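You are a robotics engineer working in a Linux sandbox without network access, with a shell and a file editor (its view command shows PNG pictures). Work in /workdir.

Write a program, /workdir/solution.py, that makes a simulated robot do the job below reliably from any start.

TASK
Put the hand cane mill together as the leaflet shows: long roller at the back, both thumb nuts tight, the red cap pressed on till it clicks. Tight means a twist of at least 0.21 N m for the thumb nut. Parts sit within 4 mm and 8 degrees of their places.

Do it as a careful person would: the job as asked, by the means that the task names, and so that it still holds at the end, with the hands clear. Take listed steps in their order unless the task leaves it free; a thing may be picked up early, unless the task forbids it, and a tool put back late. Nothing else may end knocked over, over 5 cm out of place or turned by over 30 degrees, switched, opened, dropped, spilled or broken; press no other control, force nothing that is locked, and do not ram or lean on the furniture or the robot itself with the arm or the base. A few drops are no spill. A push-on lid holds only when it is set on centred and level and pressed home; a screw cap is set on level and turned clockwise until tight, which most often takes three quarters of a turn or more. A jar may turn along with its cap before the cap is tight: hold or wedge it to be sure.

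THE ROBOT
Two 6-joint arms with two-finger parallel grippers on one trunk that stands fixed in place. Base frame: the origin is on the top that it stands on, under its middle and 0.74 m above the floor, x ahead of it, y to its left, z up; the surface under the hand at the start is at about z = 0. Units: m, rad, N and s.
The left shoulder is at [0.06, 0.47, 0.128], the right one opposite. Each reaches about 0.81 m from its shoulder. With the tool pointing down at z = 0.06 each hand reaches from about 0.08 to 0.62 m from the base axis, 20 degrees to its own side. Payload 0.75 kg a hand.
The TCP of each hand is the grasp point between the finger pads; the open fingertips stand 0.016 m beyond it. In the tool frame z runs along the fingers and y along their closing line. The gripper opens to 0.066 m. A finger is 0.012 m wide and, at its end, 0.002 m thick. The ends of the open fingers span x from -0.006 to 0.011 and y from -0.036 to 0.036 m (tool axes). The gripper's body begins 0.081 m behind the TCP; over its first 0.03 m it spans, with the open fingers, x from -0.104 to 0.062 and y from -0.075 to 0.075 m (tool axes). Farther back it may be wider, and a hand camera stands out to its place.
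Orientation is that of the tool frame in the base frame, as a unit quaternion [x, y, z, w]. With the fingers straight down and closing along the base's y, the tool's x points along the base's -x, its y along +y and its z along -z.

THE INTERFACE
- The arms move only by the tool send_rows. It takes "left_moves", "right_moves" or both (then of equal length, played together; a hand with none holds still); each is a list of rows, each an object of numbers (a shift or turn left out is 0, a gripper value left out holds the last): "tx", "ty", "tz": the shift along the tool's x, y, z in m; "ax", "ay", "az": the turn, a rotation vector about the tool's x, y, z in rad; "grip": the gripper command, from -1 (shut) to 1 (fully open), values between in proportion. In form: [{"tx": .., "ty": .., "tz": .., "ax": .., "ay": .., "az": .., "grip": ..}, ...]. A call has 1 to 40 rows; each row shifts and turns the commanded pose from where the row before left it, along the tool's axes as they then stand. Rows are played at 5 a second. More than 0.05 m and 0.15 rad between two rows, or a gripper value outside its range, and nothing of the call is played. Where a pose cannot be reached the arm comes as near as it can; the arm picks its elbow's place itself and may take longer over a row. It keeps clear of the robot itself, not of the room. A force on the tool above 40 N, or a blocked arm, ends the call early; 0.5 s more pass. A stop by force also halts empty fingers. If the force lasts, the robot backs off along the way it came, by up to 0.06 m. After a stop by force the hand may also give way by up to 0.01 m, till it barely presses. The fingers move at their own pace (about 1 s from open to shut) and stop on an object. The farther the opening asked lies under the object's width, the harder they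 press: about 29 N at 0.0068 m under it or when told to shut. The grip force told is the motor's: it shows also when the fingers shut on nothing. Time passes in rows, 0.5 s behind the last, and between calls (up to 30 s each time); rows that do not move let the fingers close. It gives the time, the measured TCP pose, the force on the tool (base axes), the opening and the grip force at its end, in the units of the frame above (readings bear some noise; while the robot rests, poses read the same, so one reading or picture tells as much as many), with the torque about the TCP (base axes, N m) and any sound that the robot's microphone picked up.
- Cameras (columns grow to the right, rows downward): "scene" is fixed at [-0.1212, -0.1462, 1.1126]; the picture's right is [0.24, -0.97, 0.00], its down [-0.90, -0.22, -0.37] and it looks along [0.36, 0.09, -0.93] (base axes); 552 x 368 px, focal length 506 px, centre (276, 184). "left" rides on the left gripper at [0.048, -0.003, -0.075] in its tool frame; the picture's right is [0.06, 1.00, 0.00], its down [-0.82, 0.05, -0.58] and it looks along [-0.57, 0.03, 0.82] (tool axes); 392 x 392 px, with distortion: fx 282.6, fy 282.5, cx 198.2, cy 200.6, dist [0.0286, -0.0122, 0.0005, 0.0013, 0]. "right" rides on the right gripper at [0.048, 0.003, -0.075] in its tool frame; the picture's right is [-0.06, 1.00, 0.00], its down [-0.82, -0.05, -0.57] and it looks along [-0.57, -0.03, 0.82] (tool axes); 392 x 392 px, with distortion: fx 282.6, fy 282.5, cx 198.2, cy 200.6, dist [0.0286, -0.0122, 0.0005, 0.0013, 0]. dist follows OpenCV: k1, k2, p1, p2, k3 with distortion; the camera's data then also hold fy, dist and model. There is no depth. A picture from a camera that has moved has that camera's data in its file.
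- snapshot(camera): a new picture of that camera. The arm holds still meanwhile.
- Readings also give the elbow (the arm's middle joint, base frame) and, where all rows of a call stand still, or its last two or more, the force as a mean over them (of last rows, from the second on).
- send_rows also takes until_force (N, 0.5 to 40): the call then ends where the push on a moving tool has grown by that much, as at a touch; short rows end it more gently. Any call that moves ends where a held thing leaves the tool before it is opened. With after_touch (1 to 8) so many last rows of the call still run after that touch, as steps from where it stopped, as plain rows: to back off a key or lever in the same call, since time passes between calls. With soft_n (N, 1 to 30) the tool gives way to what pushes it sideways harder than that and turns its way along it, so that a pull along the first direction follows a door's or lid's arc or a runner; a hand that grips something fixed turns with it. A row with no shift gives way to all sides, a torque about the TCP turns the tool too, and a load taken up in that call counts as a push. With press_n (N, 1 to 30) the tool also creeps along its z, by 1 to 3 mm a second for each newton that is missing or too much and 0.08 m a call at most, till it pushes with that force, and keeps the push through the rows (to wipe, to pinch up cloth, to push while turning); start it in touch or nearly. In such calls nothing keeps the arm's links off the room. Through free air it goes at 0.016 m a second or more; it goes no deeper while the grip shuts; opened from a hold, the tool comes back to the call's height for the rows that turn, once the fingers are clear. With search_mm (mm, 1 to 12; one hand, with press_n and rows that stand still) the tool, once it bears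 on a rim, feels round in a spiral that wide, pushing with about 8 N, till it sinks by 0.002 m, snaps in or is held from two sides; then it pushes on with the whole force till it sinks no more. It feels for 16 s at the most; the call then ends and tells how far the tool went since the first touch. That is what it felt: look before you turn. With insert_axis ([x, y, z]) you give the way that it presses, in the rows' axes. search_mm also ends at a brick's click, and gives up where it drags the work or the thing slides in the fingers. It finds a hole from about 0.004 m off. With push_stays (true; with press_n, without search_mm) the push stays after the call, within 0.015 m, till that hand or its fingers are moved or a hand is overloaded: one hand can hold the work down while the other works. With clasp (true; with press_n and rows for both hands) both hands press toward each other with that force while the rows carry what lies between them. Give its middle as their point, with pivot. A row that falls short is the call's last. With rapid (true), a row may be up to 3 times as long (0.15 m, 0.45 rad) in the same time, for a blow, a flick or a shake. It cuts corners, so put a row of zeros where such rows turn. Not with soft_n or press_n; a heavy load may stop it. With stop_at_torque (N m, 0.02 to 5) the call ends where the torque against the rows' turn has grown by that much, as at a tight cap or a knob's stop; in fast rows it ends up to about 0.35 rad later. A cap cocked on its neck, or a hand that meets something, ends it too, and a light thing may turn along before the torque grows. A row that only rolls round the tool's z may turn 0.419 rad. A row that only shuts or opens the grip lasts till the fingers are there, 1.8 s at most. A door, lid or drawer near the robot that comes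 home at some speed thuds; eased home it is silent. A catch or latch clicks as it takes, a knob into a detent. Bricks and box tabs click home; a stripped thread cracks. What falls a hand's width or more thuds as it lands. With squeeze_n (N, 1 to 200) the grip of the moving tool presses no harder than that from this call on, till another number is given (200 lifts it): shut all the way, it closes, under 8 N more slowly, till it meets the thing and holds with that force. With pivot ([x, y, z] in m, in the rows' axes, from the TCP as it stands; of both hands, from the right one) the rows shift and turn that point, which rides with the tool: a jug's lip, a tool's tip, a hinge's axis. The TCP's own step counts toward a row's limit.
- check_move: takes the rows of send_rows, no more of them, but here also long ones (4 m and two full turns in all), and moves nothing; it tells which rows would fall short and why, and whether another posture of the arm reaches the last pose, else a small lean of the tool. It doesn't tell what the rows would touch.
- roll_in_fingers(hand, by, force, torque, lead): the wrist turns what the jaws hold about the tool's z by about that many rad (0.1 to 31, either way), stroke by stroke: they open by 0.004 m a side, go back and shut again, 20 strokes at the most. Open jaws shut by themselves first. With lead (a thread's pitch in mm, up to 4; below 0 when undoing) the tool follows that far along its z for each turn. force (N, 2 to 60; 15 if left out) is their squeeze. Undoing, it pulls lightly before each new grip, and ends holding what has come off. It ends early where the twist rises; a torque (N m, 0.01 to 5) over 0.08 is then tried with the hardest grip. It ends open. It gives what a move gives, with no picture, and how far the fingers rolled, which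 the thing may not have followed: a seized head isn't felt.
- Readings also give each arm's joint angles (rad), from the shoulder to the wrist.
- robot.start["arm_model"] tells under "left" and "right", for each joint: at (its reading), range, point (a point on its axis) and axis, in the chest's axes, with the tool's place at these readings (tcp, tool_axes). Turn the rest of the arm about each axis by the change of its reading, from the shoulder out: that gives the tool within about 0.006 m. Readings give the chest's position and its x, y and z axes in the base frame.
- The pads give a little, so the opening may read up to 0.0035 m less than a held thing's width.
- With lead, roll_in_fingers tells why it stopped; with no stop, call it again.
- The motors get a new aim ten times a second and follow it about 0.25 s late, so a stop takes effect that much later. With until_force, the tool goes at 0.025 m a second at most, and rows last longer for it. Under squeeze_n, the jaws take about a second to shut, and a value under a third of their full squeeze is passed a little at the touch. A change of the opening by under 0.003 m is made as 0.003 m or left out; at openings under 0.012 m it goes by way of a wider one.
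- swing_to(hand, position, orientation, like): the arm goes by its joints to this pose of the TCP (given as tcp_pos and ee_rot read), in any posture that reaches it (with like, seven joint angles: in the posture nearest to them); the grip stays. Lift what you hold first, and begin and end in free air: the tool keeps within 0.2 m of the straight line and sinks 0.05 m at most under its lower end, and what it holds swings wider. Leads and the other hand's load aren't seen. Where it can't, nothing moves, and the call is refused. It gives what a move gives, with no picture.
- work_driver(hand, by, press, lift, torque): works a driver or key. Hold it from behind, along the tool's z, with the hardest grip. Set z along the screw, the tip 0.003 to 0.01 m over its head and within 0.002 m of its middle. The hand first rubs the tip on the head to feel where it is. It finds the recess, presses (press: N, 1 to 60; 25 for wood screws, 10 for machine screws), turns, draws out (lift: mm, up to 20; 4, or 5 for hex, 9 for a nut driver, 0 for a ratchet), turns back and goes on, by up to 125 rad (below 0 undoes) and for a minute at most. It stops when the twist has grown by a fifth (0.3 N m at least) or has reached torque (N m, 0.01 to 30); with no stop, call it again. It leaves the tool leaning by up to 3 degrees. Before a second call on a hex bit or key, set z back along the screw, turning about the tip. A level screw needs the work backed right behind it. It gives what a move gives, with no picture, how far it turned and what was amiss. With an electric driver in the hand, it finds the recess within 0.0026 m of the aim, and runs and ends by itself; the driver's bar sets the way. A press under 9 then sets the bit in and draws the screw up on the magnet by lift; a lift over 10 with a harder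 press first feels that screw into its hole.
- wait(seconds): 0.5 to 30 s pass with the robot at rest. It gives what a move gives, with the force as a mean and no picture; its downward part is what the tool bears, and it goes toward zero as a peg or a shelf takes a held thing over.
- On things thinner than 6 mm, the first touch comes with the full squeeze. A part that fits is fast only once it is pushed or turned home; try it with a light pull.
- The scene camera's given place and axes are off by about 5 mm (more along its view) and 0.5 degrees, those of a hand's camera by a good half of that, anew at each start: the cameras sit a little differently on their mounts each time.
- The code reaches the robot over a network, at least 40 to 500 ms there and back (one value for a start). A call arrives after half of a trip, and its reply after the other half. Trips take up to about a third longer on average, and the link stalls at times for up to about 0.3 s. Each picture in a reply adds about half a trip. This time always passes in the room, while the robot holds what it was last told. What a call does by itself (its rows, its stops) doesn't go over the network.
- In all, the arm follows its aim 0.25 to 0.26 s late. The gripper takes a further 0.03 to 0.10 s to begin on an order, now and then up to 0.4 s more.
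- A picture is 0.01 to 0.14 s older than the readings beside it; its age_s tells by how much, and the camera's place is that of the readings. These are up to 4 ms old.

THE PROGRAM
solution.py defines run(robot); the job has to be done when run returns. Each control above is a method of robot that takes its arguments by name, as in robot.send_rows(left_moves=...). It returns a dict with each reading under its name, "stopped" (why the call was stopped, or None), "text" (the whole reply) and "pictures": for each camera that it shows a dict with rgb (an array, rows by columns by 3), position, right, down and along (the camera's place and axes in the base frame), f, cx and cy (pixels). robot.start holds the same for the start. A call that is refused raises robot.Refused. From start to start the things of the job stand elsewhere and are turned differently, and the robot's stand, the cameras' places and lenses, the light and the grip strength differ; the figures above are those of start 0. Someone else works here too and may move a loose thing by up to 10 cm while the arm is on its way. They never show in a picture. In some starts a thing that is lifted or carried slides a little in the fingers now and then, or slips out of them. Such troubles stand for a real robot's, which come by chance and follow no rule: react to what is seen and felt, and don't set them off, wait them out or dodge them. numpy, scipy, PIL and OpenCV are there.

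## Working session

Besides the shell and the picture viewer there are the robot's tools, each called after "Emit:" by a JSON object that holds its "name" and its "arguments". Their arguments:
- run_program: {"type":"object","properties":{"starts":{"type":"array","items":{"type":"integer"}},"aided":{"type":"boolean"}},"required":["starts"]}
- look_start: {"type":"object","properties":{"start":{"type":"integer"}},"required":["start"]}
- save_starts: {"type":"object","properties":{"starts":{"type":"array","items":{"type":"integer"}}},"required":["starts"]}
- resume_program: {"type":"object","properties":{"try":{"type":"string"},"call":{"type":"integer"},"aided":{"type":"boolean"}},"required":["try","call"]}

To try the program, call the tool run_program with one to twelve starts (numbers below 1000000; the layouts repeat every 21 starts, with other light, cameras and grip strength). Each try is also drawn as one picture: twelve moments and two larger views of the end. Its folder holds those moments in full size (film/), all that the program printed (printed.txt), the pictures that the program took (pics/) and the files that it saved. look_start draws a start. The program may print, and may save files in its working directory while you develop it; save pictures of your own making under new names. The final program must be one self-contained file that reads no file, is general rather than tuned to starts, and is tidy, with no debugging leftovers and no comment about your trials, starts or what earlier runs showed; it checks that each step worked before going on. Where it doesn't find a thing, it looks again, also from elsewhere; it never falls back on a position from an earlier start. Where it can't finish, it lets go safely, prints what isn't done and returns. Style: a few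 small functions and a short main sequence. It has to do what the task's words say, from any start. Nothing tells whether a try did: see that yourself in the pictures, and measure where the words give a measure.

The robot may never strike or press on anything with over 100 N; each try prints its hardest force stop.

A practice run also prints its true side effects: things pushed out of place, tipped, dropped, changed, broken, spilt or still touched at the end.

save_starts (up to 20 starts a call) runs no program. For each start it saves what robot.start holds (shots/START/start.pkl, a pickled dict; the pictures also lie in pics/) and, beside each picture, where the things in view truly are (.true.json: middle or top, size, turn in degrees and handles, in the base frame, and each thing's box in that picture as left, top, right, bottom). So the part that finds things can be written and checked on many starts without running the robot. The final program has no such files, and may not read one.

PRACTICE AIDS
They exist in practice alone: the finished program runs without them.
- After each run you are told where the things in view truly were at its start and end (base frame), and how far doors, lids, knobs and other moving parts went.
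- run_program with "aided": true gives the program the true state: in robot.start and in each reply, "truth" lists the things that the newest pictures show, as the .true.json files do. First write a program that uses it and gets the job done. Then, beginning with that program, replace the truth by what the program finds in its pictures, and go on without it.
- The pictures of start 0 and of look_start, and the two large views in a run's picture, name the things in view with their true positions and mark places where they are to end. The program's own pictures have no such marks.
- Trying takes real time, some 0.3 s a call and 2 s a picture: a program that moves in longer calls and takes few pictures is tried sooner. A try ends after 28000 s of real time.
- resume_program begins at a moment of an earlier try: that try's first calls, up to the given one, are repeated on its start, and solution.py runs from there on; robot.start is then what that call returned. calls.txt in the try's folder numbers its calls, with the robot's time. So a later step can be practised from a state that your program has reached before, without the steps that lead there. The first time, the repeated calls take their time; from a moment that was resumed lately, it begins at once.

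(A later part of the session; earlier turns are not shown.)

```bash
cd /workdir; cat src/c_parts.py src/d_vision.py
```

```text
# ---------------------------------------------------------------- the mill's parts

FLOOR = 30
BEARINGS = [(0, 22.6), (-39.85, -0.45), (39.85, -0.45)]
STUDS = [(-105.3, 11.25), (105.3, 11.25)]
CUP_SEAT = (0, -33)
PLATE_Y = 11.4


def roller(top, *extra):
    return Shape(rod((6.5, 0), (7.5, 1), (7.5, 17)), rod((21.3, 17), (22, 17.7), (22, 73.7), (21.3, 74.4)),
                 rod((7.5, 74.4), (7.5, 86.5)), Solid(np.r_[square(9.9, 86.5), square(9.9, top - 1), square(8, top)]), *extra,
                 marks=[(circle(21.3, 74.4), ANY), (circle(21.3, 17), ANY)])


def gear(top):
    flank = [(18, 2.7), (20.5, 2.6), (23, 2.1), (25.9, 0.8)]
    tooth = [(r, -w, 11.8) for r, w in flank] + [(r, w, 11.8) for r, w in flank[::-1]]
    teeth = np.vstack([apply(spin(k * 30 * DEG), tooth) for k in range(12)])
    blades = [box((18, 25.5), (-0.8, 0.8), (0, 11.8), UNSEEN).moved(spin(k * 30 * DEG)) for k in range(12)]
    return Shape(rod((18, 0), (18, 11.8), cue=UNSEEN), rod((13, 11.8), (13, top)), *blades,
                 marks=[(teeth, ANY), (square(10.5, top), DARK)])


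SHAPES = {
    'foot': Shape(box((-134.9, 134.9), (-60.9, 60.9), (3.6, FLOOR), UNSEEN),
                  *[box((-134.9, 134.9), (y * 56.2, y * 60.9), (FLOOR, 35), UNSEEN) for y in (-1, 1)],
                  *[box((x * 130.2, x * 134.9), (-60.9, 60.9), (FLOOR, 35), UNSEEN) for x in (-1, 1)],
                  *[rod((3.9, FLOOR), (3.9, 120), (2.9, 121), at=stud) for stud in STUDS],
                  skins=[box((-134.9, 134.9), (-60.9, 60.9), (3.6, 35), GREEN)],
                  marks=[(circle(11.3, FLOOR, *at), DARK) for at in BEARINGS]
                  + [(circle(17.2, FLOOR, *CUP_SEAT), DARK)]),
    'bush': Shape(rod((10.2, 0), (11, .8), (11, 13.5), cue=BRASS), rod((16, 13.5), (16, 21.9), (15.4, 22.5), cue=BRASS),
                  marks=[(circle(8.6, 22.5), ANY)]),
    'cup': Shape(rod((14, 0), (16, 2), (16, 29.3), (15.3, 30)), marks=[(circle(12.9, 30), DARK)]),
    'short roller': roller(104),
    'long roller': roller(128.5, rod((3.4, 128.5), (3.4, 137), (1.8, 139.3))),
    'spacer': Shape(rod((11, 0), (11, 69)), marks=[(circle(11, 69), LIGHT), (circle(5, 69), DARK)]),
    'plate': Shape(box((-123, 123), (-27, 27), (0, 8), GREEN),
                   marks=[(circle(8.1, 8, x, y - PLATE_Y), ANY) for x, y in BEARINGS]
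                   + [(circle(4.5, 8, x, y - PLATE_Y), ANY) for x, y in STUDS]),
    'nut': Shape(rod((11, 0), (11, 6), cue=DARK), rod((15.9, 6), (15.9, 16), cue=DARK),
                 marks=[(circle(4, 16), DARK), (circle(15.8, 16), DARK)]),
    'gear': gear(15),
    'drive gear': gear(24),
    'crank': Shape(rod((14, 0), (14, 16), cue=GREEN), box((-7.5, 7.5), (0, 86), (0, 6.5), GREEN),
                   rod((7.3, 6.5), (10.8, 14), (10.8, 58), (7.9, 63), at=(0, 76.5), cue=BRASS),
                   marks=[(square(10.4, 16), DARK)]),
    'cap': Shape(rod((10, 0), (10, 14), (7.5, 17), cue=RED)),
    'rack': Shape(box((-118, 118), (-29, 29), (0, 19), BRASS), marks=[(circle(8.6, 19, x), DARK) for x in (-82, 0, 82)]),
    'leaflet': Shape(Solid([(x, y, z) for x, z in ((0, 0), (140, 275), (170, 0)) for y in (-210, 210)], UNSEEN),
                     marks=[(np.array([(-1, 210, 0), (-1, -210, 0), (139, -210, 275), (139, 210, 275)]), ANY)]),
    'wall': Shape(box((0, 100), (-800, 800), (0, 600))),
    'unexplored': Shape(box((-100, 800), (-800, 800), (0, 135))),
}

# How a part is held: its width there, how far down the fingertips go, the hand's headings, and whether on flats.
Hold = namedtuple('Hold', 'width tips headings flats', defaults=(range(0, 360, 15), False))
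HOLDS = {'cup': Hold(32, 19), 'bush': Hold(32, 16), 'spacer': Hold(22, 48), 'nut': Hold(32, 6), 'cap': Hold(20, 4),
         'short roller': Hold(10, 90, (0, 180, 90, 270), True), 'long roller': Hold(10, 108, (0, 180, 90, 270), True),
         'plate': Hold(54, 1, (0, 180), True), 'gear': Hold(52, 2.5, range(0, 360, 30)), 'drive gear': Hold(26, 14.5),
         'crank': Hold(28, 8, (0, 180, 15, 195, -15, 165, 30, 210, -30, 150))}
ROLLERS = 'short roller', 'long roller'

# How a thing is found: how many there are, its tint, the height that it stands at, and its turns in degrees.
Kind = namedtuple('Kind', 'count tint height turns')
ROUND, ANY_TURN = [0], np.arange(0, 360, 7.5)
KINDS = {'leaflet': Kind(1, ANY, 0, range(-30, 31, 4)), 'foot': Kind(1, GREEN, 0, ANY_TURN),
         'plate': Kind(1, GREEN, 14, ANY_TURN), 'rack': Kind(1, BRASS, 0, ANY_TURN[:24]),
         'crank': Kind(1, GREEN, 0, ANY_TURN), 'drive gear': Kind(1, BRASS, 0, [0, 10, 20]),
         'bush': Kind(3, BRASS, 0, ROUND), 'cap': Kind(1, RED, 0, ROUND), 'nut': Kind(2, ANY, 0, ROUND),
         'gear': Kind(2, ANY, 0, [0, 10, 20]), 'cup': Kind(1, ANY, 0, ROUND), 'spacer': Kind(2, ANY, 0, ROUND),
         'long roller': Kind(1, ANY, 0, ROUND), 'short roller': Kind(2, ANY, 0, ROUND)}
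MAY_LIE = {'spacer'}, {*ROLLERS}
RACK_FLOOR = 7

# A roller's flutes help to tell it from other things, though not to fix its place.
FLUTES = [(np.array([point, point + [0, 0, 45]]), ANY) for point in circle(22.1, 23, sides=8)]
LOOKS = SHAPES | {name: Shape(*SHAPES[name].solids, marks=SHAPES[name].marks + FLUTES) for name in ROLLERS}


# ---------------------------------------------------------------- fitting shapes to pictures

FAINT = 0.06
Fit = namedtuple('Fit', 'pose quality count')


def camera_pose(picture):
    axes = np.array([picture['right'], picture['down'], picture['along']]).T
    return frame(np.array(picture['position']) * 1000, Rotation.from_matrix(axes).as_rotvec())


class View:
    """A picture, the pose of its camera, and the robot's parts, as (shape, pose), that may hide things in it."""

    def __init__(self, picture, camera, screens=()):
        self.image = picture['rgb'].astype(np.float32) / 255
        self.size = np.array(self.image.shape[1::-1])
        self.focal = np.array([picture['f'], picture.get('fy', picture['f'])])
        self.centre = np.array([picture['cx'], picture['cy']]) - 0.5
        self.dist = np.array(picture.get('dist', np.zeros(5)), float)
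        self.camera, self.screens = camera, [(shape, inv(camera) @ pose) for shape, pose in screens]
        self.arm = self.angles = self.blur = self.field = None

    def pixels(self, points):
        local = apply(inv(self.camera), points)
        x, y = np.moveaxis(local[..., :2] / np.maximum(local[..., 2:], 1), -1, 0)
        r2, (k1, k2, p1, p2, _) = np.minimum(x * x + y * y, 1.5), self.dist
        gain = 1 + k1 * r2 + k2 * r2 * r2
        return np.stack([x * gain + 2 * p1 * x * y + p2 * (r2 + 2 * x * x),
                         y * gain + 2 * p2 * x * y + p1 * (r2 + 2 * y * y)], -1) * self.focal + self.centre

    def rays(self, pixels):
        flat = cv2.undistortPoints(((np.reshape(pixels, (-1, 1, 2)) - self.centre) / self.focal), np.eye(3), self.dist)
        return unit(np.c_[flat[:, 0], np.ones(len(flat))] @ self.camera[:3, :3].T)

    def frames(self, points):
        pixels = self.pixels(points)
        return ((pixels > 2) & (pixels < self.size - 3)).all(1) & (apply(inv(self.camera), points)[:, 2] > 20)

    def sees(self, points, screens=()):
        eye, seen = self.camera[:3, 3], self.frames(points)
        for shape, pose in [*[(shape, self.camera @ pose) for shape, pose in self.screens], *screens]:
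            back = inv(pose)
            seen[seen] = ~shape.hides(apply(back, eye), apply(back, points[seen] + 2 * unit(eye - points[seen])), 0.7)
        return seen

    def outline(self, shape, pose, spacing):
        """The shape's edge points, so many pixels apart: places, inward directions, inward pixel normals, cues."""
        eye = self.camera[:3, 3]
        points, along, cues = shape.outline(apply(inv(pose), eye), spacing * norm(apply(pose, shape.middle) - eye) / self.focal[0])
        points, along = apply(pose, points), along @ pose[:3, :3].T
        normals = unit(self.pixels(points + 0.1 * along) - self.pixels(points))[:, ::-1] * [1, -1]
        return points, unit(np.cross(along, points - eye)), normals, cues

    def edges(self, shape, pose, screens=(), spacing=3):
        """The part of the outline that shows: places, inward directions, pixels, inward pixel normals, cues."""
        points, inward, normals, cues = self.outline(shape, pose, spacing)
        seen = self.sees(points, screens)
        return points[seen], inward[seen], self.pixels(points[seen]), normals[seen], cues[seen]

    def sample(self, pixels):
        pixels = pixels.astype(np.float32)
        return cv2.remap(self.image, pixels[..., 0], pixels[..., 1], cv2.INTER_LINEAR, borderMode=cv2.BORDER_REPLICATE)

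    def contrast(self, pixels, normals, cues, span):
        """The colour step of the right kind at each offset along the normals."""
        line = pixels[:, None] + np.arange(-span - 2, span + 3)[:, None] * normals[:, None]
        side = (normals[:, ::-1] * [1, -1])[:, None]
        colours = sum(self.sample(line + k * side) for k in (-1, 0, 1)) / 3
        steps = (colours[:, 2:] - colours[:, :-2]) / (colours.mean((1, 2)) + 0.1)[:, None, None]
        return np.where(cues[:, None] > 0, (steps * COLOUR_STEPS[cues][:, None]).sum(2).clip(0), norm(steps, axis=2))

    def clear_of(self, screens):
        """1 at the pixels that are well clear of the robot's parts and the screens, else 0."""
        pixels = np.mgrid[:self.size[1]:3, :self.size[0]:3][::-1].transpose(1, 2, 0) + 1.0
        far = self.camera[:3, 3] + 2000 * self.rays(pixels.clip(3, self.size - 4))
        return cv2.erode(cv2.resize(np.uint8(self.sees(far, screens)).reshape(pixels.shape[:2]), self.size), np.ones((7, 7)))

    @cached_property
    def free(self):
        return self.clear_of(())

    def without(self, screens):
        """The same view with no edges where the screens are."""
        twin = copy.copy(self)
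        twin.free, twin.blur = self.clear_of(screens), None
        return twin

    def directions(self, blur):
        """For each pixel and cue, the direction of the edge there as x and y; without a cue, its angle is doubled."""
        if blur != self.blur:
            soft = np.log(cv2.GaussianBlur(self.image, (0, 0), 0.8) + 0.06)
            steps = cv2.Sobel(soft, -1, 1, 0, scale=0.25) + 1j * cv2.Sobel(soft, -1, 0, 1, scale=0.25)
            signed = steps @ unit(COLOUR_STEPS[1:]).T
            energy = length(abs(steps))[..., None] ** 2
            layers = np.dstack([(steps ** 2).sum(2, keepdims=True) / (energy + FAINT ** 2),
                                signed * abs(signed) / (0.93 * abs(signed) ** 2 + 0.07 * energy + FAINT ** 2)])
            layers = cv2.GaussianBlur((layers * self.free[..., None]).astype(np.complex64).view(np.float32), (0, 0), blur)
            layers[[0, -1]] = layers[:, [0, -1]] = 0
            self.blur, self.field = blur, (127 * layers).astype(np.int8).reshape(*layers.shape[:2], -1, 2)
        return self.field

    def support(self, pixels, normals, cues, blur):
        """Up to 1 where the picture has edges of the given kinds and directions; about 0 on chance ones."""
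        x, y = np.moveaxis(np.clip(pixels + 0.5, 0, self.size - 1).astype(int), -1, 0)
        wanted = (normals @ [1, 1j]) ** np.where(cues > 0, 1, 2) / 127
        found = self.directions(blur)[y, x, cues]
        return found[..., 0] * wanted.real + found[..., 1] * wanted.imag

    @cached_property
    def tints(self):
        """For each of the tints, the pixels that have it, with small holes filled."""
        soft = np.log(cv2.GaussianBlur(self.image, (0, 0), 1.3) + 0.03)
        return {tint: cv2.morphologyEx(np.uint8(soft @ COLOUR_STEPS[tint] > least) * self.free, cv2.MORPH_CLOSE, np.ones((19, 19)))
                for tint, least in ((GREEN, 0.25), (BRASS, 0.45), (RED, 0.9))}

    def nearest_edges(self, pixels, normals, cues, span):
        """Offsets of the likeliest edges along the normals, and weights from 0 to 1."""
        contrast = self.contrast(pixels, normals, cues, span)
        a, b, c = contrast[:, :-2], contrast[:, 1:-1], contrast[:, 2:]
        offsets = np.arange(-span, span + 1) + np.clip(0.5 * (a - c) / np.minimum(a - 2 * b + c, -1e-6), -0.5, 0.5)
        strength = b * ((b >= a) & (b > c))
        best = np.arange(len(b)), (np.sqrt(strength) * np.exp(-0.8 * (offsets / span) ** 2)).argmax(1)
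        return offsets[best], np.clip((strength[best] - 0.04) / 0.1, 0, 1)


def search(view, shape, pose, moves, count, screens=()):
    """The poses, among moves @ pose, at which the shape's outline meets the most edges."""
    points, _, _, normals, cues = view.edges(shape, pose, screens, 5)
    if len(points) < 8:
        return [pose]
    moved = points @ moves[:, :3, :3].transpose(0, 2, 1) + moves[:, None, :3, 3]
    scores = view.support(view.pixels(moved), normals, cues, 1).mean(1)
    return moves[np.argsort(-scores)[:count]] @ pose


def slide(view, shape, pose, span, screens=()):
    """Shifts the pose across the picture to where its outline meets the most edges."""
    points, _, pixels, normals, cues = view.edges(shape, pose, screens, 4)
    if len(points) < 10:
        return pose
    reach = int(1.42 * span) + 1
    support = cv2.GaussianBlur(np.tanh(5 * view.contrast(pixels, normals, cues, reach)), (7, 1), 1)
    shifts = np.mgrid[-span:span + 1, -span:span + 1].reshape(2, -1).T
    columns = np.round(normals @ shifts.T).astype(int) + reach + 1
    score = np.take_along_axis(support, columns, 1).mean(0) - 0.03 * (norm(shifts, axis=1) / span) ** 2
    was, now = view.rays([pixels.mean(0), pixels.mean(0) + shifts[score.argmax()]])
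    return frame((now - was) * norm(points.mean(0) - view.camera[:3, 3])) @ pose


def fit(views, shape, guess, sigma, about=None, start=None, spans=(5, 3, 2, 2), screens=()):
    """Fits a shape's edges to the views. The guess holds within sigma (three shifts and turns of frame about)."""
    about = frame(guess[:3, 3]) if about is None else about
    grip, pose = inv(guess) @ about, guess if start is None else start
    prior = np.diag(1 / np.array(sigma, float) ** 2)
    for span in spans:
        here, rows = pose @ grip, []
        for view in views:
            points, inward, pixels, normals, cues = view.edges(shape, pose, screens)
            if len(points):
                offsets, weights = view.nearest_edges(pixels, normals, cues, span)
                gain = ((view.pixels(points + 0.1 * inward) - pixels) * normals).sum(1) / 0.1
                pull = gain[:, None] * inward @ here[:3, :3]
                rows.append(np.c_[pull, np.cross(apply(inv(here), points), pull), offsets, weights, 0.6 + 0.2 * abs(gain)])
        if sum(map(len, rows)) < 10:
            return Fit(pose, 0, 0)
        rows, step = np.vstack(rows), np.zeros(6)
        slopes, (offsets, weights, slack) = rows[:, :6], rows[:, 6:].T
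        for scale in np.array([0.6, 0.35, 0.25, 0.25]) * span:
            trust = 0.25 * weights / (scale + (offsets - slopes @ step) ** 2 / scale) ** 2
            step = np.linalg.solve(slopes.T @ (trust[:, None] * slopes) + prior,
                                   slopes.T @ (trust * offsets) - prior @ gap(about, here))
        pose = here @ nudge(step) @ inv(grip)
    return Fit(pose, np.mean(weights * (abs(offsets - slopes @ step) < slack)), len(rows))


def refit(view, shape, guess, span, sigma, screens):
    """Fits a shape to one view, in which it may be up to span pixels from the guess."""
    return fit([view], shape, guess, sigma, start=slide(view, shape, guess, span, screens), screens=screens)
```

```bash
cd /workdir; cat src/e_arm.py src/f_bench.py
```

```text
# ---------------------------------------------------------------- arms

LINKS = np.array([[0, 0, 0], [60, 0, 300], [0, 0, 300], [0, 0, 0], [0, 0, 0], [0, 0, 200]])
AXES = np.eye(3)[[2, 1, 1, 2, 1, 2]]
LOWEST = np.array([-2.9, -1.7, 0.42, -2.9, 0.3, -2.9])
HIGHEST = np.array([2.9, 1.15, 2.95, 2.9, 2.14, 2.9])
OPEN = 66
PAD = np.array([3, 0, 13])


def swivel(turn):
    """A turn about the tool's x and y that leaves the fingertips where they are."""
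    return frame(PAD, (*turn, 0)) @ frame(-PAD)


class Arm:
    """One arm. Its poses are true ones; the offsets of its joint readings and their friction are allowed for."""

    def __init__(self, robot, side):
        self.robot, self.side = robot, side
        self.shoulder = np.array([60, 470 if side == 'left' else -470, 128])
        self.zero, self.shift, self.way, self.clicks = np.zeros(6), np.zeros(3), np.ones(6), 0
        self.read(robot.start)
        self.aim, self.drift = self.pose, np.zeros(6)
        self.mount = inv(self.pose) @ camera_pose(robot.start['pictures'][side])
        self.held = self.grasp = self.first_grasp = None

    def chain(self, angles):
        """The frames of the six joints, and of the tool."""
        poses = [frame(self.shoulder)]
        for angle, axis, link in zip(angles, AXES, LINKS):
            poses.append(poses[-1] @ frame(turn=axis * angle))
            poses[-1][:3, 3] += poses[-1][:3, :3] @ link
        return poses

    def forward(self, angles):
        return self.chain(angles)[-1]

    def solve(self, pose):
        """Joint angles for a tool pose, elbow up; None beyond the arm's length."""
        wrist = pose[:3, 3] - LINKS[5, 2] * pose[:3, 2] - self.shoulder
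        upper, fore, kink = norm(LINKS[1]), LINKS[2, 2], np.arctan2(LINKS[1, 0], LINKS[1, 2])
        cosine = (wrist @ wrist - upper ** 2 - fore ** 2) / (2 * upper * fore)
        if abs(cosine) > 1:
            return None
        bend, waist = np.arccos(cosine), np.arctan2(wrist[1], wrist[0])
        lift = np.arctan2(norm(wrist[:2]), wrist[2]) - np.arctan2(fore * np.sin(bend), upper + fore * cosine) - kink
        rest = inv(spin(waist) @ frame(turn=(0, lift + bend + kink, 0))) @ pose
        return np.array([waist, lift, bend + kink, np.arctan2(rest[1, 2], rest[0, 2]), tilt_of(rest),
                         np.arctan2(rest[2, 1], -rest[2, 0])])

    def base_room(self, pose):
        """How far the hand is from the zone round the arm's own base that the robot keeps it out of."""
        points = apply(pose, [(0, 39, -94), (0, -39, -94), (0, 31, -33), (0, -31, -33)]) - [*self.shoulder[:2], 52]
        return (norm(np.maximum(points, [-np.inf, -np.inf, 0]), axis=1) - [152, 152, 142, 142]).min()

    def reaches(self, pose, margin=0):
        angles = self.solve(pose)
        return (angles is not None and ((angles > LOWEST + margin) & (angles < HIGHEST - margin)).all()
                and self.base_room(pose) > 0)

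    @property
    def joints(self):
        return self.angles + self.zero

    @property
    def pose(self):
        return self.forward(self.joints)

    @property
    def load(self):
        """The pose of the thing in the fingers."""
        return self.pose @ self.grasp

    @property
    def holding(self):
        return self.held is not None and self.width > HOLDS[self.held.name].width - 6

    @property
    def lowest(self):
        return min(apply(pose, shape.points)[:, 2].min() for shape, pose in self.bodies(self.joints))

    def camera(self, angles, errors):
        """Where the camera is at the given readings if joints, shoulder and camera are off by further errors."""
        return frame(errors[6:9]) @ self.forward(angles + self.zero + errors[:6]) @ swivel(errors[9:]) @ self.mount

    def correct(self, errors):
        self.zero, self.mount = self.zero + errors[:6], swivel(errors[9:]) @ self.mount
        self.shift, self.shoulder, self.aim = self.shift + errors[6:9], self.shoulder + errors[6:9], frame(errors[6:9]) @ self.aim

    def read(self, reply):
        pose = frame(np.array(reply[self.side + '_tcp_pos']) * 1000 + self.shift,
                     Rotation.from_quat(reply[self.side + '_ee_rot']).as_rotvec())
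        self.angles = self.solve(pose)
        self.width = reply[self.side + '_grip_width'] * 1000
        self.force, self.twist = np.array(reply[self.side + '_contact_force']), reply[self.side + '_torque'][2]
        self.clicks += 'click' in str(reply.get('heard'))
        self.reply = reply

    def lag(self, angles, way):
        """How far each joint's aim must lead the joint to move it the given way, against weight and friction."""
        poses = self.chain(angles)
        elbow, wrist, tool = (apply(inv(poses[1]), poses[k][:3, 3])[0] / 1000 for k in (2, 3, 6))
        load = 0.9 * elbow + wrist + 0.5 * tool
        sag = np.array([0, -23 * load, -16 * (wrist + 0.5 * tool - 1.5 * elbow), 0, -20 * (tool - wrist), 0])
        friction = np.array([2.3, 4 + 12 * abs(load), 8, 4, 4.5, 3])
        return (sag + way * friction) / 1000 + self.drift

    def send(self, aims, **options):
        """Plays rows through the given aims of the tool. False if the robot stopped short."""
        rows = []
        for aim in aims:
            step = np.round(gap(self.aim, aim) * [.001, .001, .001, 1, 1, 1], 8)
            rows.append(dict(zip(('tx', 'ty', 'tz', 'ax', 'ay', 'az'), map(float, step))))
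            self.aim = aim
        for first in range(0, len(rows), 40):
            self.read(self.robot.send_rows(**{self.side + '_moves': rows[first:first + 40]}, **options))
            if self.reply['stopped'] or 'out of reach' in self.reply['text']:
                self.rezero()
                return False
        return True

    def rezero(self):
        """Gives the robot a known aim that leaves the arm where it is."""
        self.aim, self.drift = self.forward(self.angles + self.lag(self.angles, 0) - self.drift), np.zeros(6)
        self.read(self.robot.swing_to(hand=self.side, position=((self.aim[:3, 3] - self.shift) / 1000).tolist(),
                                      orientation=Rotation.from_matrix(self.aim[:3, :3]).as_quat().tolist(),
                                      like=self.reply[self.side + '_joint angles']))

    def follow(self, path, pace=30, free=True):
        """Moves through joint angles at about pace mm a row. In free air it learns from where it ends."""
        here, lead, aims = self.joints, self.solve(self.aim) - self.angles, []
        moved = np.zeros(6, bool)
        for there in path:
            change = there - here
            rows = int(max(norm(gap(self.forward(here), self.forward(there))[:3]) / pace,
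                           abs(change).sum() / (0.004 * pace))) + 1
            turning = (change * self.way > 4e-4) | (abs(change) > 15e-4)
            moved |= turning
            self.way = np.where(turning, np.sign(change), self.way)
            for k in range(1, rows + 1):
                angles = np.where(moved, here + change * k / rows - self.zero, self.angles)
                aims.append(self.forward(angles + np.where(moved, self.lag(angles, self.way), lead)))
            here = there
        done = self.send(aims + 2 * aims[-1:])
        if free and not done:
            raise Trouble('the %s arm stopped short' % self.side)
        if free:
            self.drift += 0.4 * moved * (self.solve(self.aim) - self.angles - self.lag(self.angles, self.way))

    def line(self, goal, start=None):
        """Joint angles along the straight way to a pose."""
        start = self.pose if start is None else start
        step = gap(start, goal)
        count = int(max(norm(step[:3]) / 15, norm(step[3:]) / 0.1)) + 1
        path = [self.solve(start @ nudge(step * k / count)) for k in range(1, count + 1)]
        if any(angles is None for angles in path):
            raise Trouble('a pose is out of reach')
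        return path

    def move(self, goal, pace=8, free=True):
        self.follow(self.line(goal), pace, free)

    def roll(self, by, step, **options):
        """Turns the wrist alone, clockwise as seen from behind it. False if the robot stopped short."""
        count = int(abs(by) / step) + 1
        return self.send([self.aim @ spin(by * k / count) for k in range(1, count + 1)], **options)

    def press(self, newtons):
        """Pushes straight down for some seconds, and eases off."""
        self.read(self.robot.send_rows(**{self.side + '_moves': [{}] * 20}, press_n=newtons,
                                       insert_axis=(-self.pose[2, :3]).tolist()))
        log('  PRESS', newtons, self.force, self.pose[:3, 3])
        self.rezero()

    def grip(self, width):
        row = {'grip': float(np.clip(2 * width / OPEN - 1, -1, 1))}
        self.read(self.robot.send_rows(**{self.side + '_moves': [row]}))

    def bodies(self, angles, width=None):
        """The arm's links and its load as (shape, pose)."""
        poses = self.chain(angles)
        parts = [(hand(round(width or self.width)), poses[6]), (UPPER_ARM, poses[2] @ frame(-LINKS[1])),
                 (FOREARM, poses[3] @ frame(-LINKS[2]))]
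        return parts + [(self.held.shape, poses[6] @ self.grasp)] if self.held else parts

    def look(self):
        picture = self.robot.snapshot(camera=self.side)['pictures'][self.side]
        view = View(picture, self.pose @ self.mount, [(Shape(*fingers(self.width)), self.pose)])
        view.arm, view.angles = self, self.angles
        return view


# ---------------------------------------------------------------- the bench: what stands where, and moving over it

FIXTURES = [(Shape(rod((60, 0), (60, 75)), rod((35, 75), (35, 600))), frame()),
            *[(Shape(rod((105, 0), (105, 12)), rod((70, 12), (70, 150))), frame((60, y, 0))) for y in (-470, 470)]]


class Thing:
    def __init__(self, name, pose):
        self.name, self.pose = name, pose
        self.known = self.fitted = self.lost = False

    @property
    def shape(self):
        return SHAPES[self.name]

    @property
    def middle(self):
        return apply(self.pose, self.shape.core)

    @property
    def top(self):
        return apply(self.pose, self.shape.points)[:, 2].max()

    @property
    def lying(self):
        return tilt_of(self.pose) > 1

    def give_up(self):
        """Notes that the thing must be looked for again, and ends what is being done."""
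        self.lost = True
        raise Trouble('the %s is not where it should be' % self.name)


class Bench:
    def __init__(self, robot):
        self.robot = robot
        self.arms = [Arm(robot, 'left'), Arm(robot, 'right')]
        self.things = []

    @property
    def foot(self):
        for thing in self.things:
            if thing.name == 'foot':
                return thing
        raise Trouble('the foot does not show')

    def other(self, arm):
        return self.arms[arm is self.arms[0]]

    def nearest(self, point):
        return min(self.arms, key=lambda arm: norm(arm.shoulder - point))

    def loose(self, name=None):
        """The parts, or those of one name, that are not yet on the mill."""
        return [thing for thing in self.things if thing.name in HOLDS and not thing.fitted and name in (None, thing.name)]

    def missing(self, name):
        return KINDS[name].count - sum(thing.name == name for thing in self.things)

    def standing(self, *omit):
        """All things that no hand holds, as (shape, pose)."""
        omit += tuple(arm.held for arm in self.arms)
        return [(thing.shape, thing.pose) for thing in self.things if thing not in omit]

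    def obstacles(self, arm, *omit):
        other = self.other(arm)
        return self.standing(*omit) + FIXTURES + other.bodies(other.joints)

    def room(self, arm, path, obstacles):
        """The least clearance on the way from where the arm is through a list of joint angles."""
        least = 30
        for a, b in zip([arm.joints, *path], path):
            for angles in np.linspace(a, b, int(abs(b - a) @ [30, 30, 20, 10, 10, 5]) + 2)[1:]:
                least = min(least, clearance(arm.bodies(angles), obstacles), arm.base_room(arm.forward(angles)) + 20)
        return least

    def routes(self, arm, goal):
        """Ways to a pose: straight there, over the tallest of the loose things, or in a bow round the robot's trunk."""
        start, end, lowest = arm.pose, arm.solve(goal), 0
        if norm((goal - start)[:2, 3]) < 100:
            yield [end]
        else:
            lowest = start[2, 3] - arm.lowest + 15 + max((thing.top for thing in self.loose() if thing is not arm.held), default=0)
        heights, ahead = sorted({max(z, lowest) for z in (130, 190, 250, 320, 400)}), frame((130, 0, 0))
        for tucked, z in itertools.product((None, 300), heights):
            yield [raised(arm, start, z), raised(arm, start, z, tucked), raised(arm, goal, z, tucked), raised(arm, goal, z), end]
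        for z, low in itertools.product(heights, (190, 130, 0)):
            yield [raised(arm, start, low), raised(arm, ahead @ start, z), raised(arm, ahead @ goal, z), raised(arm, goal, low), end]

    def travel(self, arm, goal):
        """Takes the tool to a pose in free air, over whatever is in the way."""
        if not arm.reaches(goal):
            raise Trouble('a pose is out of reach')
        obstacles = self.obstacles(arm)
        needed = min(20, *(clearance(arm.bodies(angles), obstacles) - 2 for angles in (arm.joints, arm.solve(goal))))
        for route in self.routes(arm, goal):
            if self.room(arm, route, obstacles) >= needed:
                return arm.follow(route, 25 if arm.held else 35)
        raise Trouble('no free way for the %s arm' % arm.side)

    def lift(self, arm, z):
        """Raises a hand till it and its load are above a height."""
        if arm.lowest < z - 5:
            arm.follow([raised(arm, arm.pose, arm.pose[2, 3] + rise) for rise in np.linspace(0, z - arm.lowest, 6)[1:]], 15, False)

    def park(self, arm):
        side = np.sign(arm.shoulder[1])
        rest = frame((270, 540 * side, 310)) @ tool_axes(0.3 * side, 0)
        if norm(gap(arm.pose, rest)[:3]) > 30:
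            self.travel(arm, rest)

    def mill(self, *omit):
        """The foot and what has been put on it, as one shape."""
        return merged([(thing.shape, inv(self.foot.pose) @ thing.pose) for thing in self.things
                       if (thing.fitted or thing is self.foot) and thing not in omit])

    def move_mill(self, pose):
        shift = pose @ inv(self.foot.pose)
        for thing in self.things:
            if thing.fitted or thing is self.foot:
                thing.pose = shift @ thing.pose


def raised(arm, pose, z, radius=None):
    """Joint angles that hold the tool at height z or more over a pose, drawn in to a radius or as its reach asks."""
    pose, outward = above(pose, max(0, z - pose[2, 3])), (pose[:3, 3] - arm.shoulder) * [1, 1, 0]
    for pull in np.arange(max(0, norm(outward) - (radius or np.inf)), 400, 15):
        if arm.reaches(frame(-pull * unit(outward)) @ pose):
            return arm.solve(frame(-pull * unit(outward)) @ pose)
    return arm.solve(frame(arm.shoulder + [0, 0, z - 128] + 300 * unit(outward)) @ tool_axes(bearing(arm, pose[:3, 3]), 0.3))


def bearing(arm, point):
    return np.arctan2(point[1] - arm.shoulder[1], point[0] - arm.shoulder[0])


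def viewpoint(arm, target, distance, heading, slant):
    """The tool pose from which the hand's camera sees the target in the middle, looking slant off the vertical."""
    pose = tool_axes(heading, slant - 35 * DEG)
    camera = pose @ arm.mount
    return frame(target - distance * camera[:3, 2] - camera[:3, 3]) @ pose


def viewpoints(bench, arm, target, distances):
    """Free poses for looking at a point, the handiest first."""
    for aside, distance, slant in itertools.product((0, -.6, .6, -1.3, 1.3), distances, (.45, .2, .75, .95)):
        goal = viewpoint(arm, np.array(target), distance, bearing(arm, target) + aside, slant)
        if arm.reaches(goal, 0.03) and clearance(arm.bodies(arm.solve(goal)), bench.obstacles(arm)) > 25:
            yield goal


def varied(arm, goals, count):
    """Those of the goals whose joint angles are as unlike each other as can be."""
    goals = list(goals)
    angles, chosen = np.reshape([arm.solve(goal) for goal in goals], (-1, 6)) * [2, 1, 1, 1, 1, .3], [0][:len(goals)]
    while len(chosen) < min(count, len(goals)):
        chosen.append(norm(angles[:, None] - angles[chosen], axis=2).min(1).argmax())
    return [goals[i] for i in sorted(chosen, key=lambda i: angles[i, 5])]


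def tour(bench, arm, goals):
    """Pictures from those of the poses that the arm can get to."""
    bench.park(bench.other(arm))
    views = []
    for goal in goals:
        with suppress(Trouble):
            bench.travel(arm, goal)
            views.append(arm.look())
    return views
```

```bash
cd /workdir; cat src/g_finding.py src/h_explore.py
```

```text
# ---------------------------------------------------------------- finding things in pictures

TABLE = (-40, -740), (700, 740)
Candidate = namedtuple('Candidate', 'score thing')


def resting_poses(name, lying):
    """The ways in which a thing may stand or lie with its core over the origin."""
    shape, kind = SHAPES[name], KINDS[name]
    poses = [spin(turn * DEG, (0, 0, kind.height)) for turn in kind.turns]
    if lying:
        down = frame((0, 0, norm(shape.points[:, :2], axis=1).max()), (0, np.pi / 2, 0))
        poses = [spin(turn * DEG) @ down for turn in range(0, 180 if name == 'spacer' else 360, 15)]
    return [frame(-apply(pose, shape.core) * [1, 1, 0]) @ pose for pose in poses]


def levelled(shape, pose, rest):
    """A pose with the place and the turn of the first one, and the height and the lean of the second."""
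    was, now = apply(rest, shape.core), apply(pose, shape.core)
    return spin(yaw_of(pose @ inv(rest)), (*now[:2], was[2])) @ frame(-was) @ rest


def racked(pose, screens):
    """The pose, raised to the floor of the rack's holes if it stands in the rack."""
    inside = any(shape is SHAPES['rack'] and shape.distance((inv(place) @ pose)[None, :3, 3])[0] < 1 for shape, place in screens)
    return above(pose, RACK_FLOOR * (inside and tilt_of(pose) < 1))


def likely_spots(views, tint, height, spacing, screens, area):
    """Places in an area that known things don't take up and that show the given tint, if there is one."""
    spots = np.mgrid[area[0][0]:area[1][0]:spacing, area[0][1]:area[1][1]:spacing, height:height + 1].reshape(3, -1).T
    if tint != ANY:
        votes = np.zeros(len(spots))
        for view in views:
            seen = view.frames(spots)
            x, y = view.pixels(spots[seen]).round().astype(int).T
            votes[seen] += np.where(view.tints[tint][y, x], 1, -0.5 * view.free[y, x])
        spots = spots[votes > 0]
    for shape, pose in screens:
        local = apply(inv(pose), spots)
        near = np.flatnonzero(length(local - shape.middle) < shape.radius + 12)
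        spots = np.delete(spots, near[shape.distance(local[near]) < 12], 0)
    return spots * [1, 1, 0]


def best_views(views, points, screens):
    """Those views that show most of the points from near by."""
    merits = [view.sees(points, screens).mean() / norm(view.camera[:3, 3] - points[0]) for view in views]
    return [views[i] for i in np.argsort(merits)[::-1][:5] if merits[i] > 0.4 * max(merits)]


def best_spot(views, shape, rest, spots, blur):
    """The score and the pose of the spot at which a shape that rests in a given way meets the most edges."""
    middle, scores, count = spots.mean(0), np.zeros(len(spots)), 10
    for view in views:
        points, _, normals, cues = view.outline(shape, frame(middle) @ rest, 5 * blur)
        scores += view.support(view.pixels(points + (spots - middle)[:, None]), normals, cues, blur).sum(1)
        count += len(points)
    return scores.max() / np.sqrt(count), frame(spots[scores.argmax()]) @ rest


def rough_poses(views, name, rests, spacing, screens, area):
    """The most promising poses of a thing in an area, three at one place at the most."""
    shape, core, scored, kept = SHAPES[name], apply(rests[0], SHAPES[name].core), [], []
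    spots = likely_spots(views, KINDS[name].tint, core[2], spacing, screens, area)
    patches = np.unique(spots // (22 * spacing), axis=0, return_inverse=True)[1].ravel()
    for here in (spots[patches == patch] for patch in set(patches)):
        near = best_views(views, here[::len(here) // 8 + 1] + core, ())
        scored += [best_spot(near, LOOKS[name], rest, here, min(2.8, 0.4 * spacing)) for rest in rests if near]
    for _, pose in sorted(scored, key=lambda entry: -entry[0]):
        rivals = [other for other in kept if norm(apply(other, shape.core) - apply(pose, shape.core)) < 25]
        if len(kept) < 16 and len(rivals) < 3 and all(abs(gap(pose, other)) @ [1, 1, 1, 20, 20, 20] > 9 for other in rivals):
            kept.append(pose)
    return kept


def evidence(views, shape, pose, screens):
    """How far beyond chance the shape's outline meets edges in the views."""
    support = [view.support(*view.edges(shape, pose, screens, 6)[2:], 1.2) for view in views]
    return sum(map(np.sum, support)) / np.sqrt(10 + sum(map(len, support)))


def candidates(views, name, lying, screens, area):
    """The places at which a thing, standing or lying, fits the views best."""
    shape = SHAPES[name]
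    spacing = max(5 if lying else 3, round(shape.radius / 21))
    for rest in rough_poses(views, name, resting_poses(name, lying), spacing, screens, area):
        rest, spot = racked(rest, screens), apply(rest, shape.core) * [1, 1, 0]
        near = best_views(views, apply(rest, shape.core) + circle(20, 0, sides=6), screens)
        if lying:
            spots = spot + np.mgrid[-8:9:2, -8:9:2, :1].reshape(3, -1).T
            rest = max((best_spot(near, shape, spin((end + turn) * DEG) @ frame(-spot) @ rest, spots, 1.2)
                        for end in (0, 180) for turn in (-8, -4, 0, 4, 8)), key=lambda entry: entry[0])[1]
        pose = fit(near, shape, rest, (2 * spacing, 2 * spacing, spacing / 3, .008, .008, .15), frame(apply(rest, shape.core)),
                   spans=(3, 2) if lying else (min(8, spacing + 2), 4, 3, 2), screens=screens).pose
        yield Candidate(evidence(near, shape, pose, screens), Thing(name, levelled(shape, pose, rest)))


def assign(wanted, found):
    """The best candidate for each of the wanted names, no two at one place."""
    places = [[] for _ in wanted]
    for candidate in sorted(found, key=lambda candidate: -candidate.score):
        place = next((place for place in places if place and norm((place[0].thing.middle - candidate.thing.middle)[:2]) < 30), None)
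        places.append([candidate]) if place is None else place.append(candidate)
    table = [[next((candidate for candidate in place if candidate.thing.name == name), Candidate(0, None)) for place in places]
             for name in wanted]
    scores = np.array([[candidate.score for candidate in row] for row in table])
    log('FOUND', *[(wanted[r], round(float(scores[r, c]), 1)) for r, c in zip(*linear_sum_assignment(scores, maximize=True))])
    return [table[row][column] for row, column in zip(*linear_sum_assignment(scores, maximize=True))]


def locate(bench, views, names, area=TABLE):
    """Adds the missing things of the given names to the bench, where they explain the views best."""
    wanted = [name for name in names for _ in range(bench.missing(name))]
    if not wanted:
        return
    screens = [(thing.shape, thing.pose) for thing in bench.things if thing.name in KINDS] + FIXTURES
    found = [candidate for name in set(wanted) for candidate in candidates(views, name, False, screens, area)]
    weak = {name for name, candidate in zip(wanted, assign(wanted, found)) if candidate.score < 4.7}
    for family in MAY_LIE:
        for name in family & set(wanted) if family & weak else ():
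            found += candidates([view.without(screens) for view in views], name, True, screens, area)
    bench.things += [candidate.thing for candidate in assign(wanted, found) if candidate.score > 2.7]


# ---------------------------------------------------------------- calibration

FOOT_POINTS = np.array([(x, y, FLOOR) for x in (-130, 0, 130) for y in (-58, 58)] + [(*stud, 120) for stud in STUDS])
READING_ERRORS = np.array([.04] * 6 + [2] * 3 + [.004] * 2)


def calibrate_camera(arm):
    """Finds where the camera sits on the hand, from the fingertips in its picture."""
    view = arm.look()
    view.screens = []
    tips = Shape(*fingers(arm.width, FINGER[:2]))
    found = fit([view], tips, arm.pose, [3, 3, 4, .004, .004, .004], view.camera, spans=(30, 15, 6, 3, 2, 2))
    arm.mount = inv(found.pose) @ view.camera


def sightings(bench, views, things, span):
    """Where points of the things show: numbers of view and thing, the point on the thing, and its direction in the view."""
    for (v, view), (t, thing) in itertools.product(enumerate(views), enumerate(things)):
        whole = thing is bench.foot
        points = FOOT_POINTS if whole else thing.shape.core[None]
        points = points[view.frames(apply(thing.pose, points))]
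        if len(points):
            screens = [(other.shape, other.pose) for other in things if other is not thing]
            found = fit([view], thing.shape, thing.pose, (15, 15, 15, .05, .05, .08) if whole else (15, 15, .1, .001, .001, .1),
                        start=slide(view, thing.shape, thing.pose, span, screens), screens=screens,
                        spans=(12, 8, 5, 3, 2, 2) if whole else (3, 2, 2))
            if found.quality > 0.5 and found.count > (150 if whole else 20):
                yield from ((v, t, point, unit(apply(inv(view.camera) @ found.pose, point))) for point in points)


def calibrate(bench, views, span):
    """Corrects both arms' readings and the places of the things so that all views agree."""
    things = [thing for thing in bench.things if thing.name in ('foot', *HOLDS)]
    seen = list(sightings(bench, views, things, span))
    if len(seen) < 12:
        raise Trouble('the foot does not show well enough')
    which_view, which_thing, points, rays = map(np.array, zip(*seen))

    def unpack(values):
        errors = dict(zip(bench.arms, values[:22].reshape(2, -1) * READING_ERRORS))
        poses = [spin(turn / 20, thing.middle + [20 * x, 20 * y, 0]) @ frame(-thing.middle) @ thing.pose
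                 for thing, (x, y, turn) in zip(things, values[22:].reshape(-1, 3))]
        return errors, np.array([view.arm.camera(view.angles, errors[view.arm]) for view in views]), np.array(poses)

    def misfit(values):
        _, cameras, poses = unpack(values)
        relative = inv(cameras)[which_view] @ poses[which_thing]
        expected = unit(np.einsum('nij,nj->ni', relative[:, :3, :3], points) + relative[:, :3, 3])
        return np.r_[(expected - rays)[:, :2].ravel() / 0.0015, values]

    errors, cameras, poses = unpack(least_squares(misfit, np.zeros(22 + 3 * len(things)), loss='soft_l1', ftol=1e-3).x)
    for arm in bench.arms:
        arm.correct(errors[arm])
    for view, camera in zip(views, cameras):
        view.camera = camera
    for thing, pose in zip(things, poses):
        thing.pose = pose
    log('CAL', len(seen), [(arm.zero / DEG, arm.shift) for arm in bench.arms])


# ---------------------------------------------------------------- looking over the table

SURVEY = np.array([(220, 640, 0), (380, 620, 0), (300, 540, 0), (460, 460, 0), (400, 380, 0), (440, 280, 0), (300, 300, 0),
                   (360, 160, 0), (300, 0, 0), (140, 220, 0), (100, 140, 0)])
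OFFSETS = (0, 0, 0), (70, 40, 0), (-60, -50, 0)
SQUARE_END = Shape(Solid(np.r_[square(9.9, 93), square(9.9, 104)]))
LONG_END = Shape(Solid(np.r_[square(9.9, 106), square(9.9, 128)]), rod((3.4, 128.5), (3.4, 137), (1.8, 139.3)))


@contextmanager
def keeping_high(bench):
    """Keeps the hands above anything that may stand on the table."""
    for arm in bench.arms:
        bench.lift(arm, 165)
    slab = Thing('unexplored', frame())
    bench.things.append(slab)
    try:
        yield
    finally:
        bench.things.remove(slab)


def overview(bench):
    for arm in bench.arms:
        bench.park(arm)
    picture = bench.robot.snapshot(camera='scene')['pictures']['scene']
    return View(picture, camera_pose(picture), [body for arm in bench.arms for body in arm.bodies(arm.joints)])


def look_at(bench, arm, targets):
    return tour(bench, arm, [goal for target in targets for goal in itertools.islice(viewpoints(bench, arm, target, (330, 380)), 1)])


def survey(bench, arm, offset):
    return look_at(bench, arm, (SURVEY + offset) * [1, np.sign(arm.shoulder[1]), 1])


def look_round(bench, arm, target, distances, count):
    return tour(bench, arm, varied(arm, viewpoints(bench, arm, target, distances), count))


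def complete(bench, views, names, offsets):
    """Goes over the table again, from other places each time, till no thing of the given names is missing."""
    for offset in offsets:
        if any(map(bench.missing, names)):
            views += [view for arm in bench.arms for view in survey(bench, arm, offset)]
            locate(bench, views, names)


def tell_rollers(bench):
    """Looks closely at the rollers to tell which is the long one, and which way round those that lie are."""
    rollers, lengths = [thing for thing in bench.loose() if thing.name in ROLLERS], []
    for roller in rollers:
        ends = [np.eye(4), frame((0, 0, 2 * roller.shape.core[2]), (np.pi, 0, 0))][:1 + roller.lying]
        screens, scores = bench.standing(roller), np.zeros((len(ends), 2))
        for view in look_round(bench, bench.nearest(roller.middle), roller.middle + 20 * roller.pose[:3, 2], (190, 240, 290), 3):
            for row, end in zip(scores, ends):
                pose = refit(view, SHAPES['short roller'], roller.pose @ end, 8, (3, 3, 1, .01, .01, .03), screens).pose
                row += [max(evidence([view], shape, turned, screens) for turned in turns(pose, 22.5, 90))
                        for shape in (SQUARE_END, LONG_END)]
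        best = (scores[:, 0] + scores[:, 1].clip(0)).argmax()
        log('ROLLER', roller.name, roller.middle, scores.ravel())
        roller.pose = roller.pose @ ends[best]
        lengths.append(scores[best, 1])
    for k, roller in enumerate(rollers):
        roller.name = ROLLERS[int(k == np.argmax(lengths))]


def explore(bench):
    """Calibrates the arms and their cameras, and finds everything on the table."""
    for arm in bench.arms:
        calibrate_camera(arm)
        arm.rezero()
    with keeping_high(bench):
        for _ in range(3):
            locate(bench, [overview(bench)], ('leaflet', 'foot'))
            if not bench.missing('leaflet') + bench.missing('foot'):
                break
        else:
            raise Trouble('the foot or the leaflet does not show')
        bench.things += [Thing('wall', thing.pose @ frame((225, 0, 0))) for thing in bench.things if thing.name == 'leaflet']
        views = [view for arm in bench.arms for view in
                 look_round(bench, arm, bench.foot.middle, (260, 310, 360, 420), 6) + survey(bench, arm, OFFSETS[0])]
        calibrate(bench, views, 40)
        locate(bench, views, [name for name, kind in KINDS.items() if kind.tint != ANY])
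        calibrate(bench, views, 14)
        locate(bench, views, KINDS)
        complete(bench, views, KINDS, OFFSETS[1:])
    tell_rollers(bench)


def look_again(bench, thing):
    """Finds a thing that isn't where it was: first near that place, then anywhere."""
    spot, riders = thing.middle * [1, 1, 0], [other for other in bench.things if other.fitted and thing is bench.foot]
    with keeping_high(bench):
        views = look_at(bench, bench.nearest(spot), [spot, *spot + circle(75, 0, sides=4)])
        bench.things[:] = [other for other in bench.things if other is not thing and other not in riders]
        locate(bench, views, [thing.name], (spot - 150, spot + 150))
        complete(bench, views, [thing.name], OFFSETS[:2])
    for rider in riders:
        rider.pose = bench.foot.pose @ inv(thing.pose) @ rider.pose
    bench.things += riders
```

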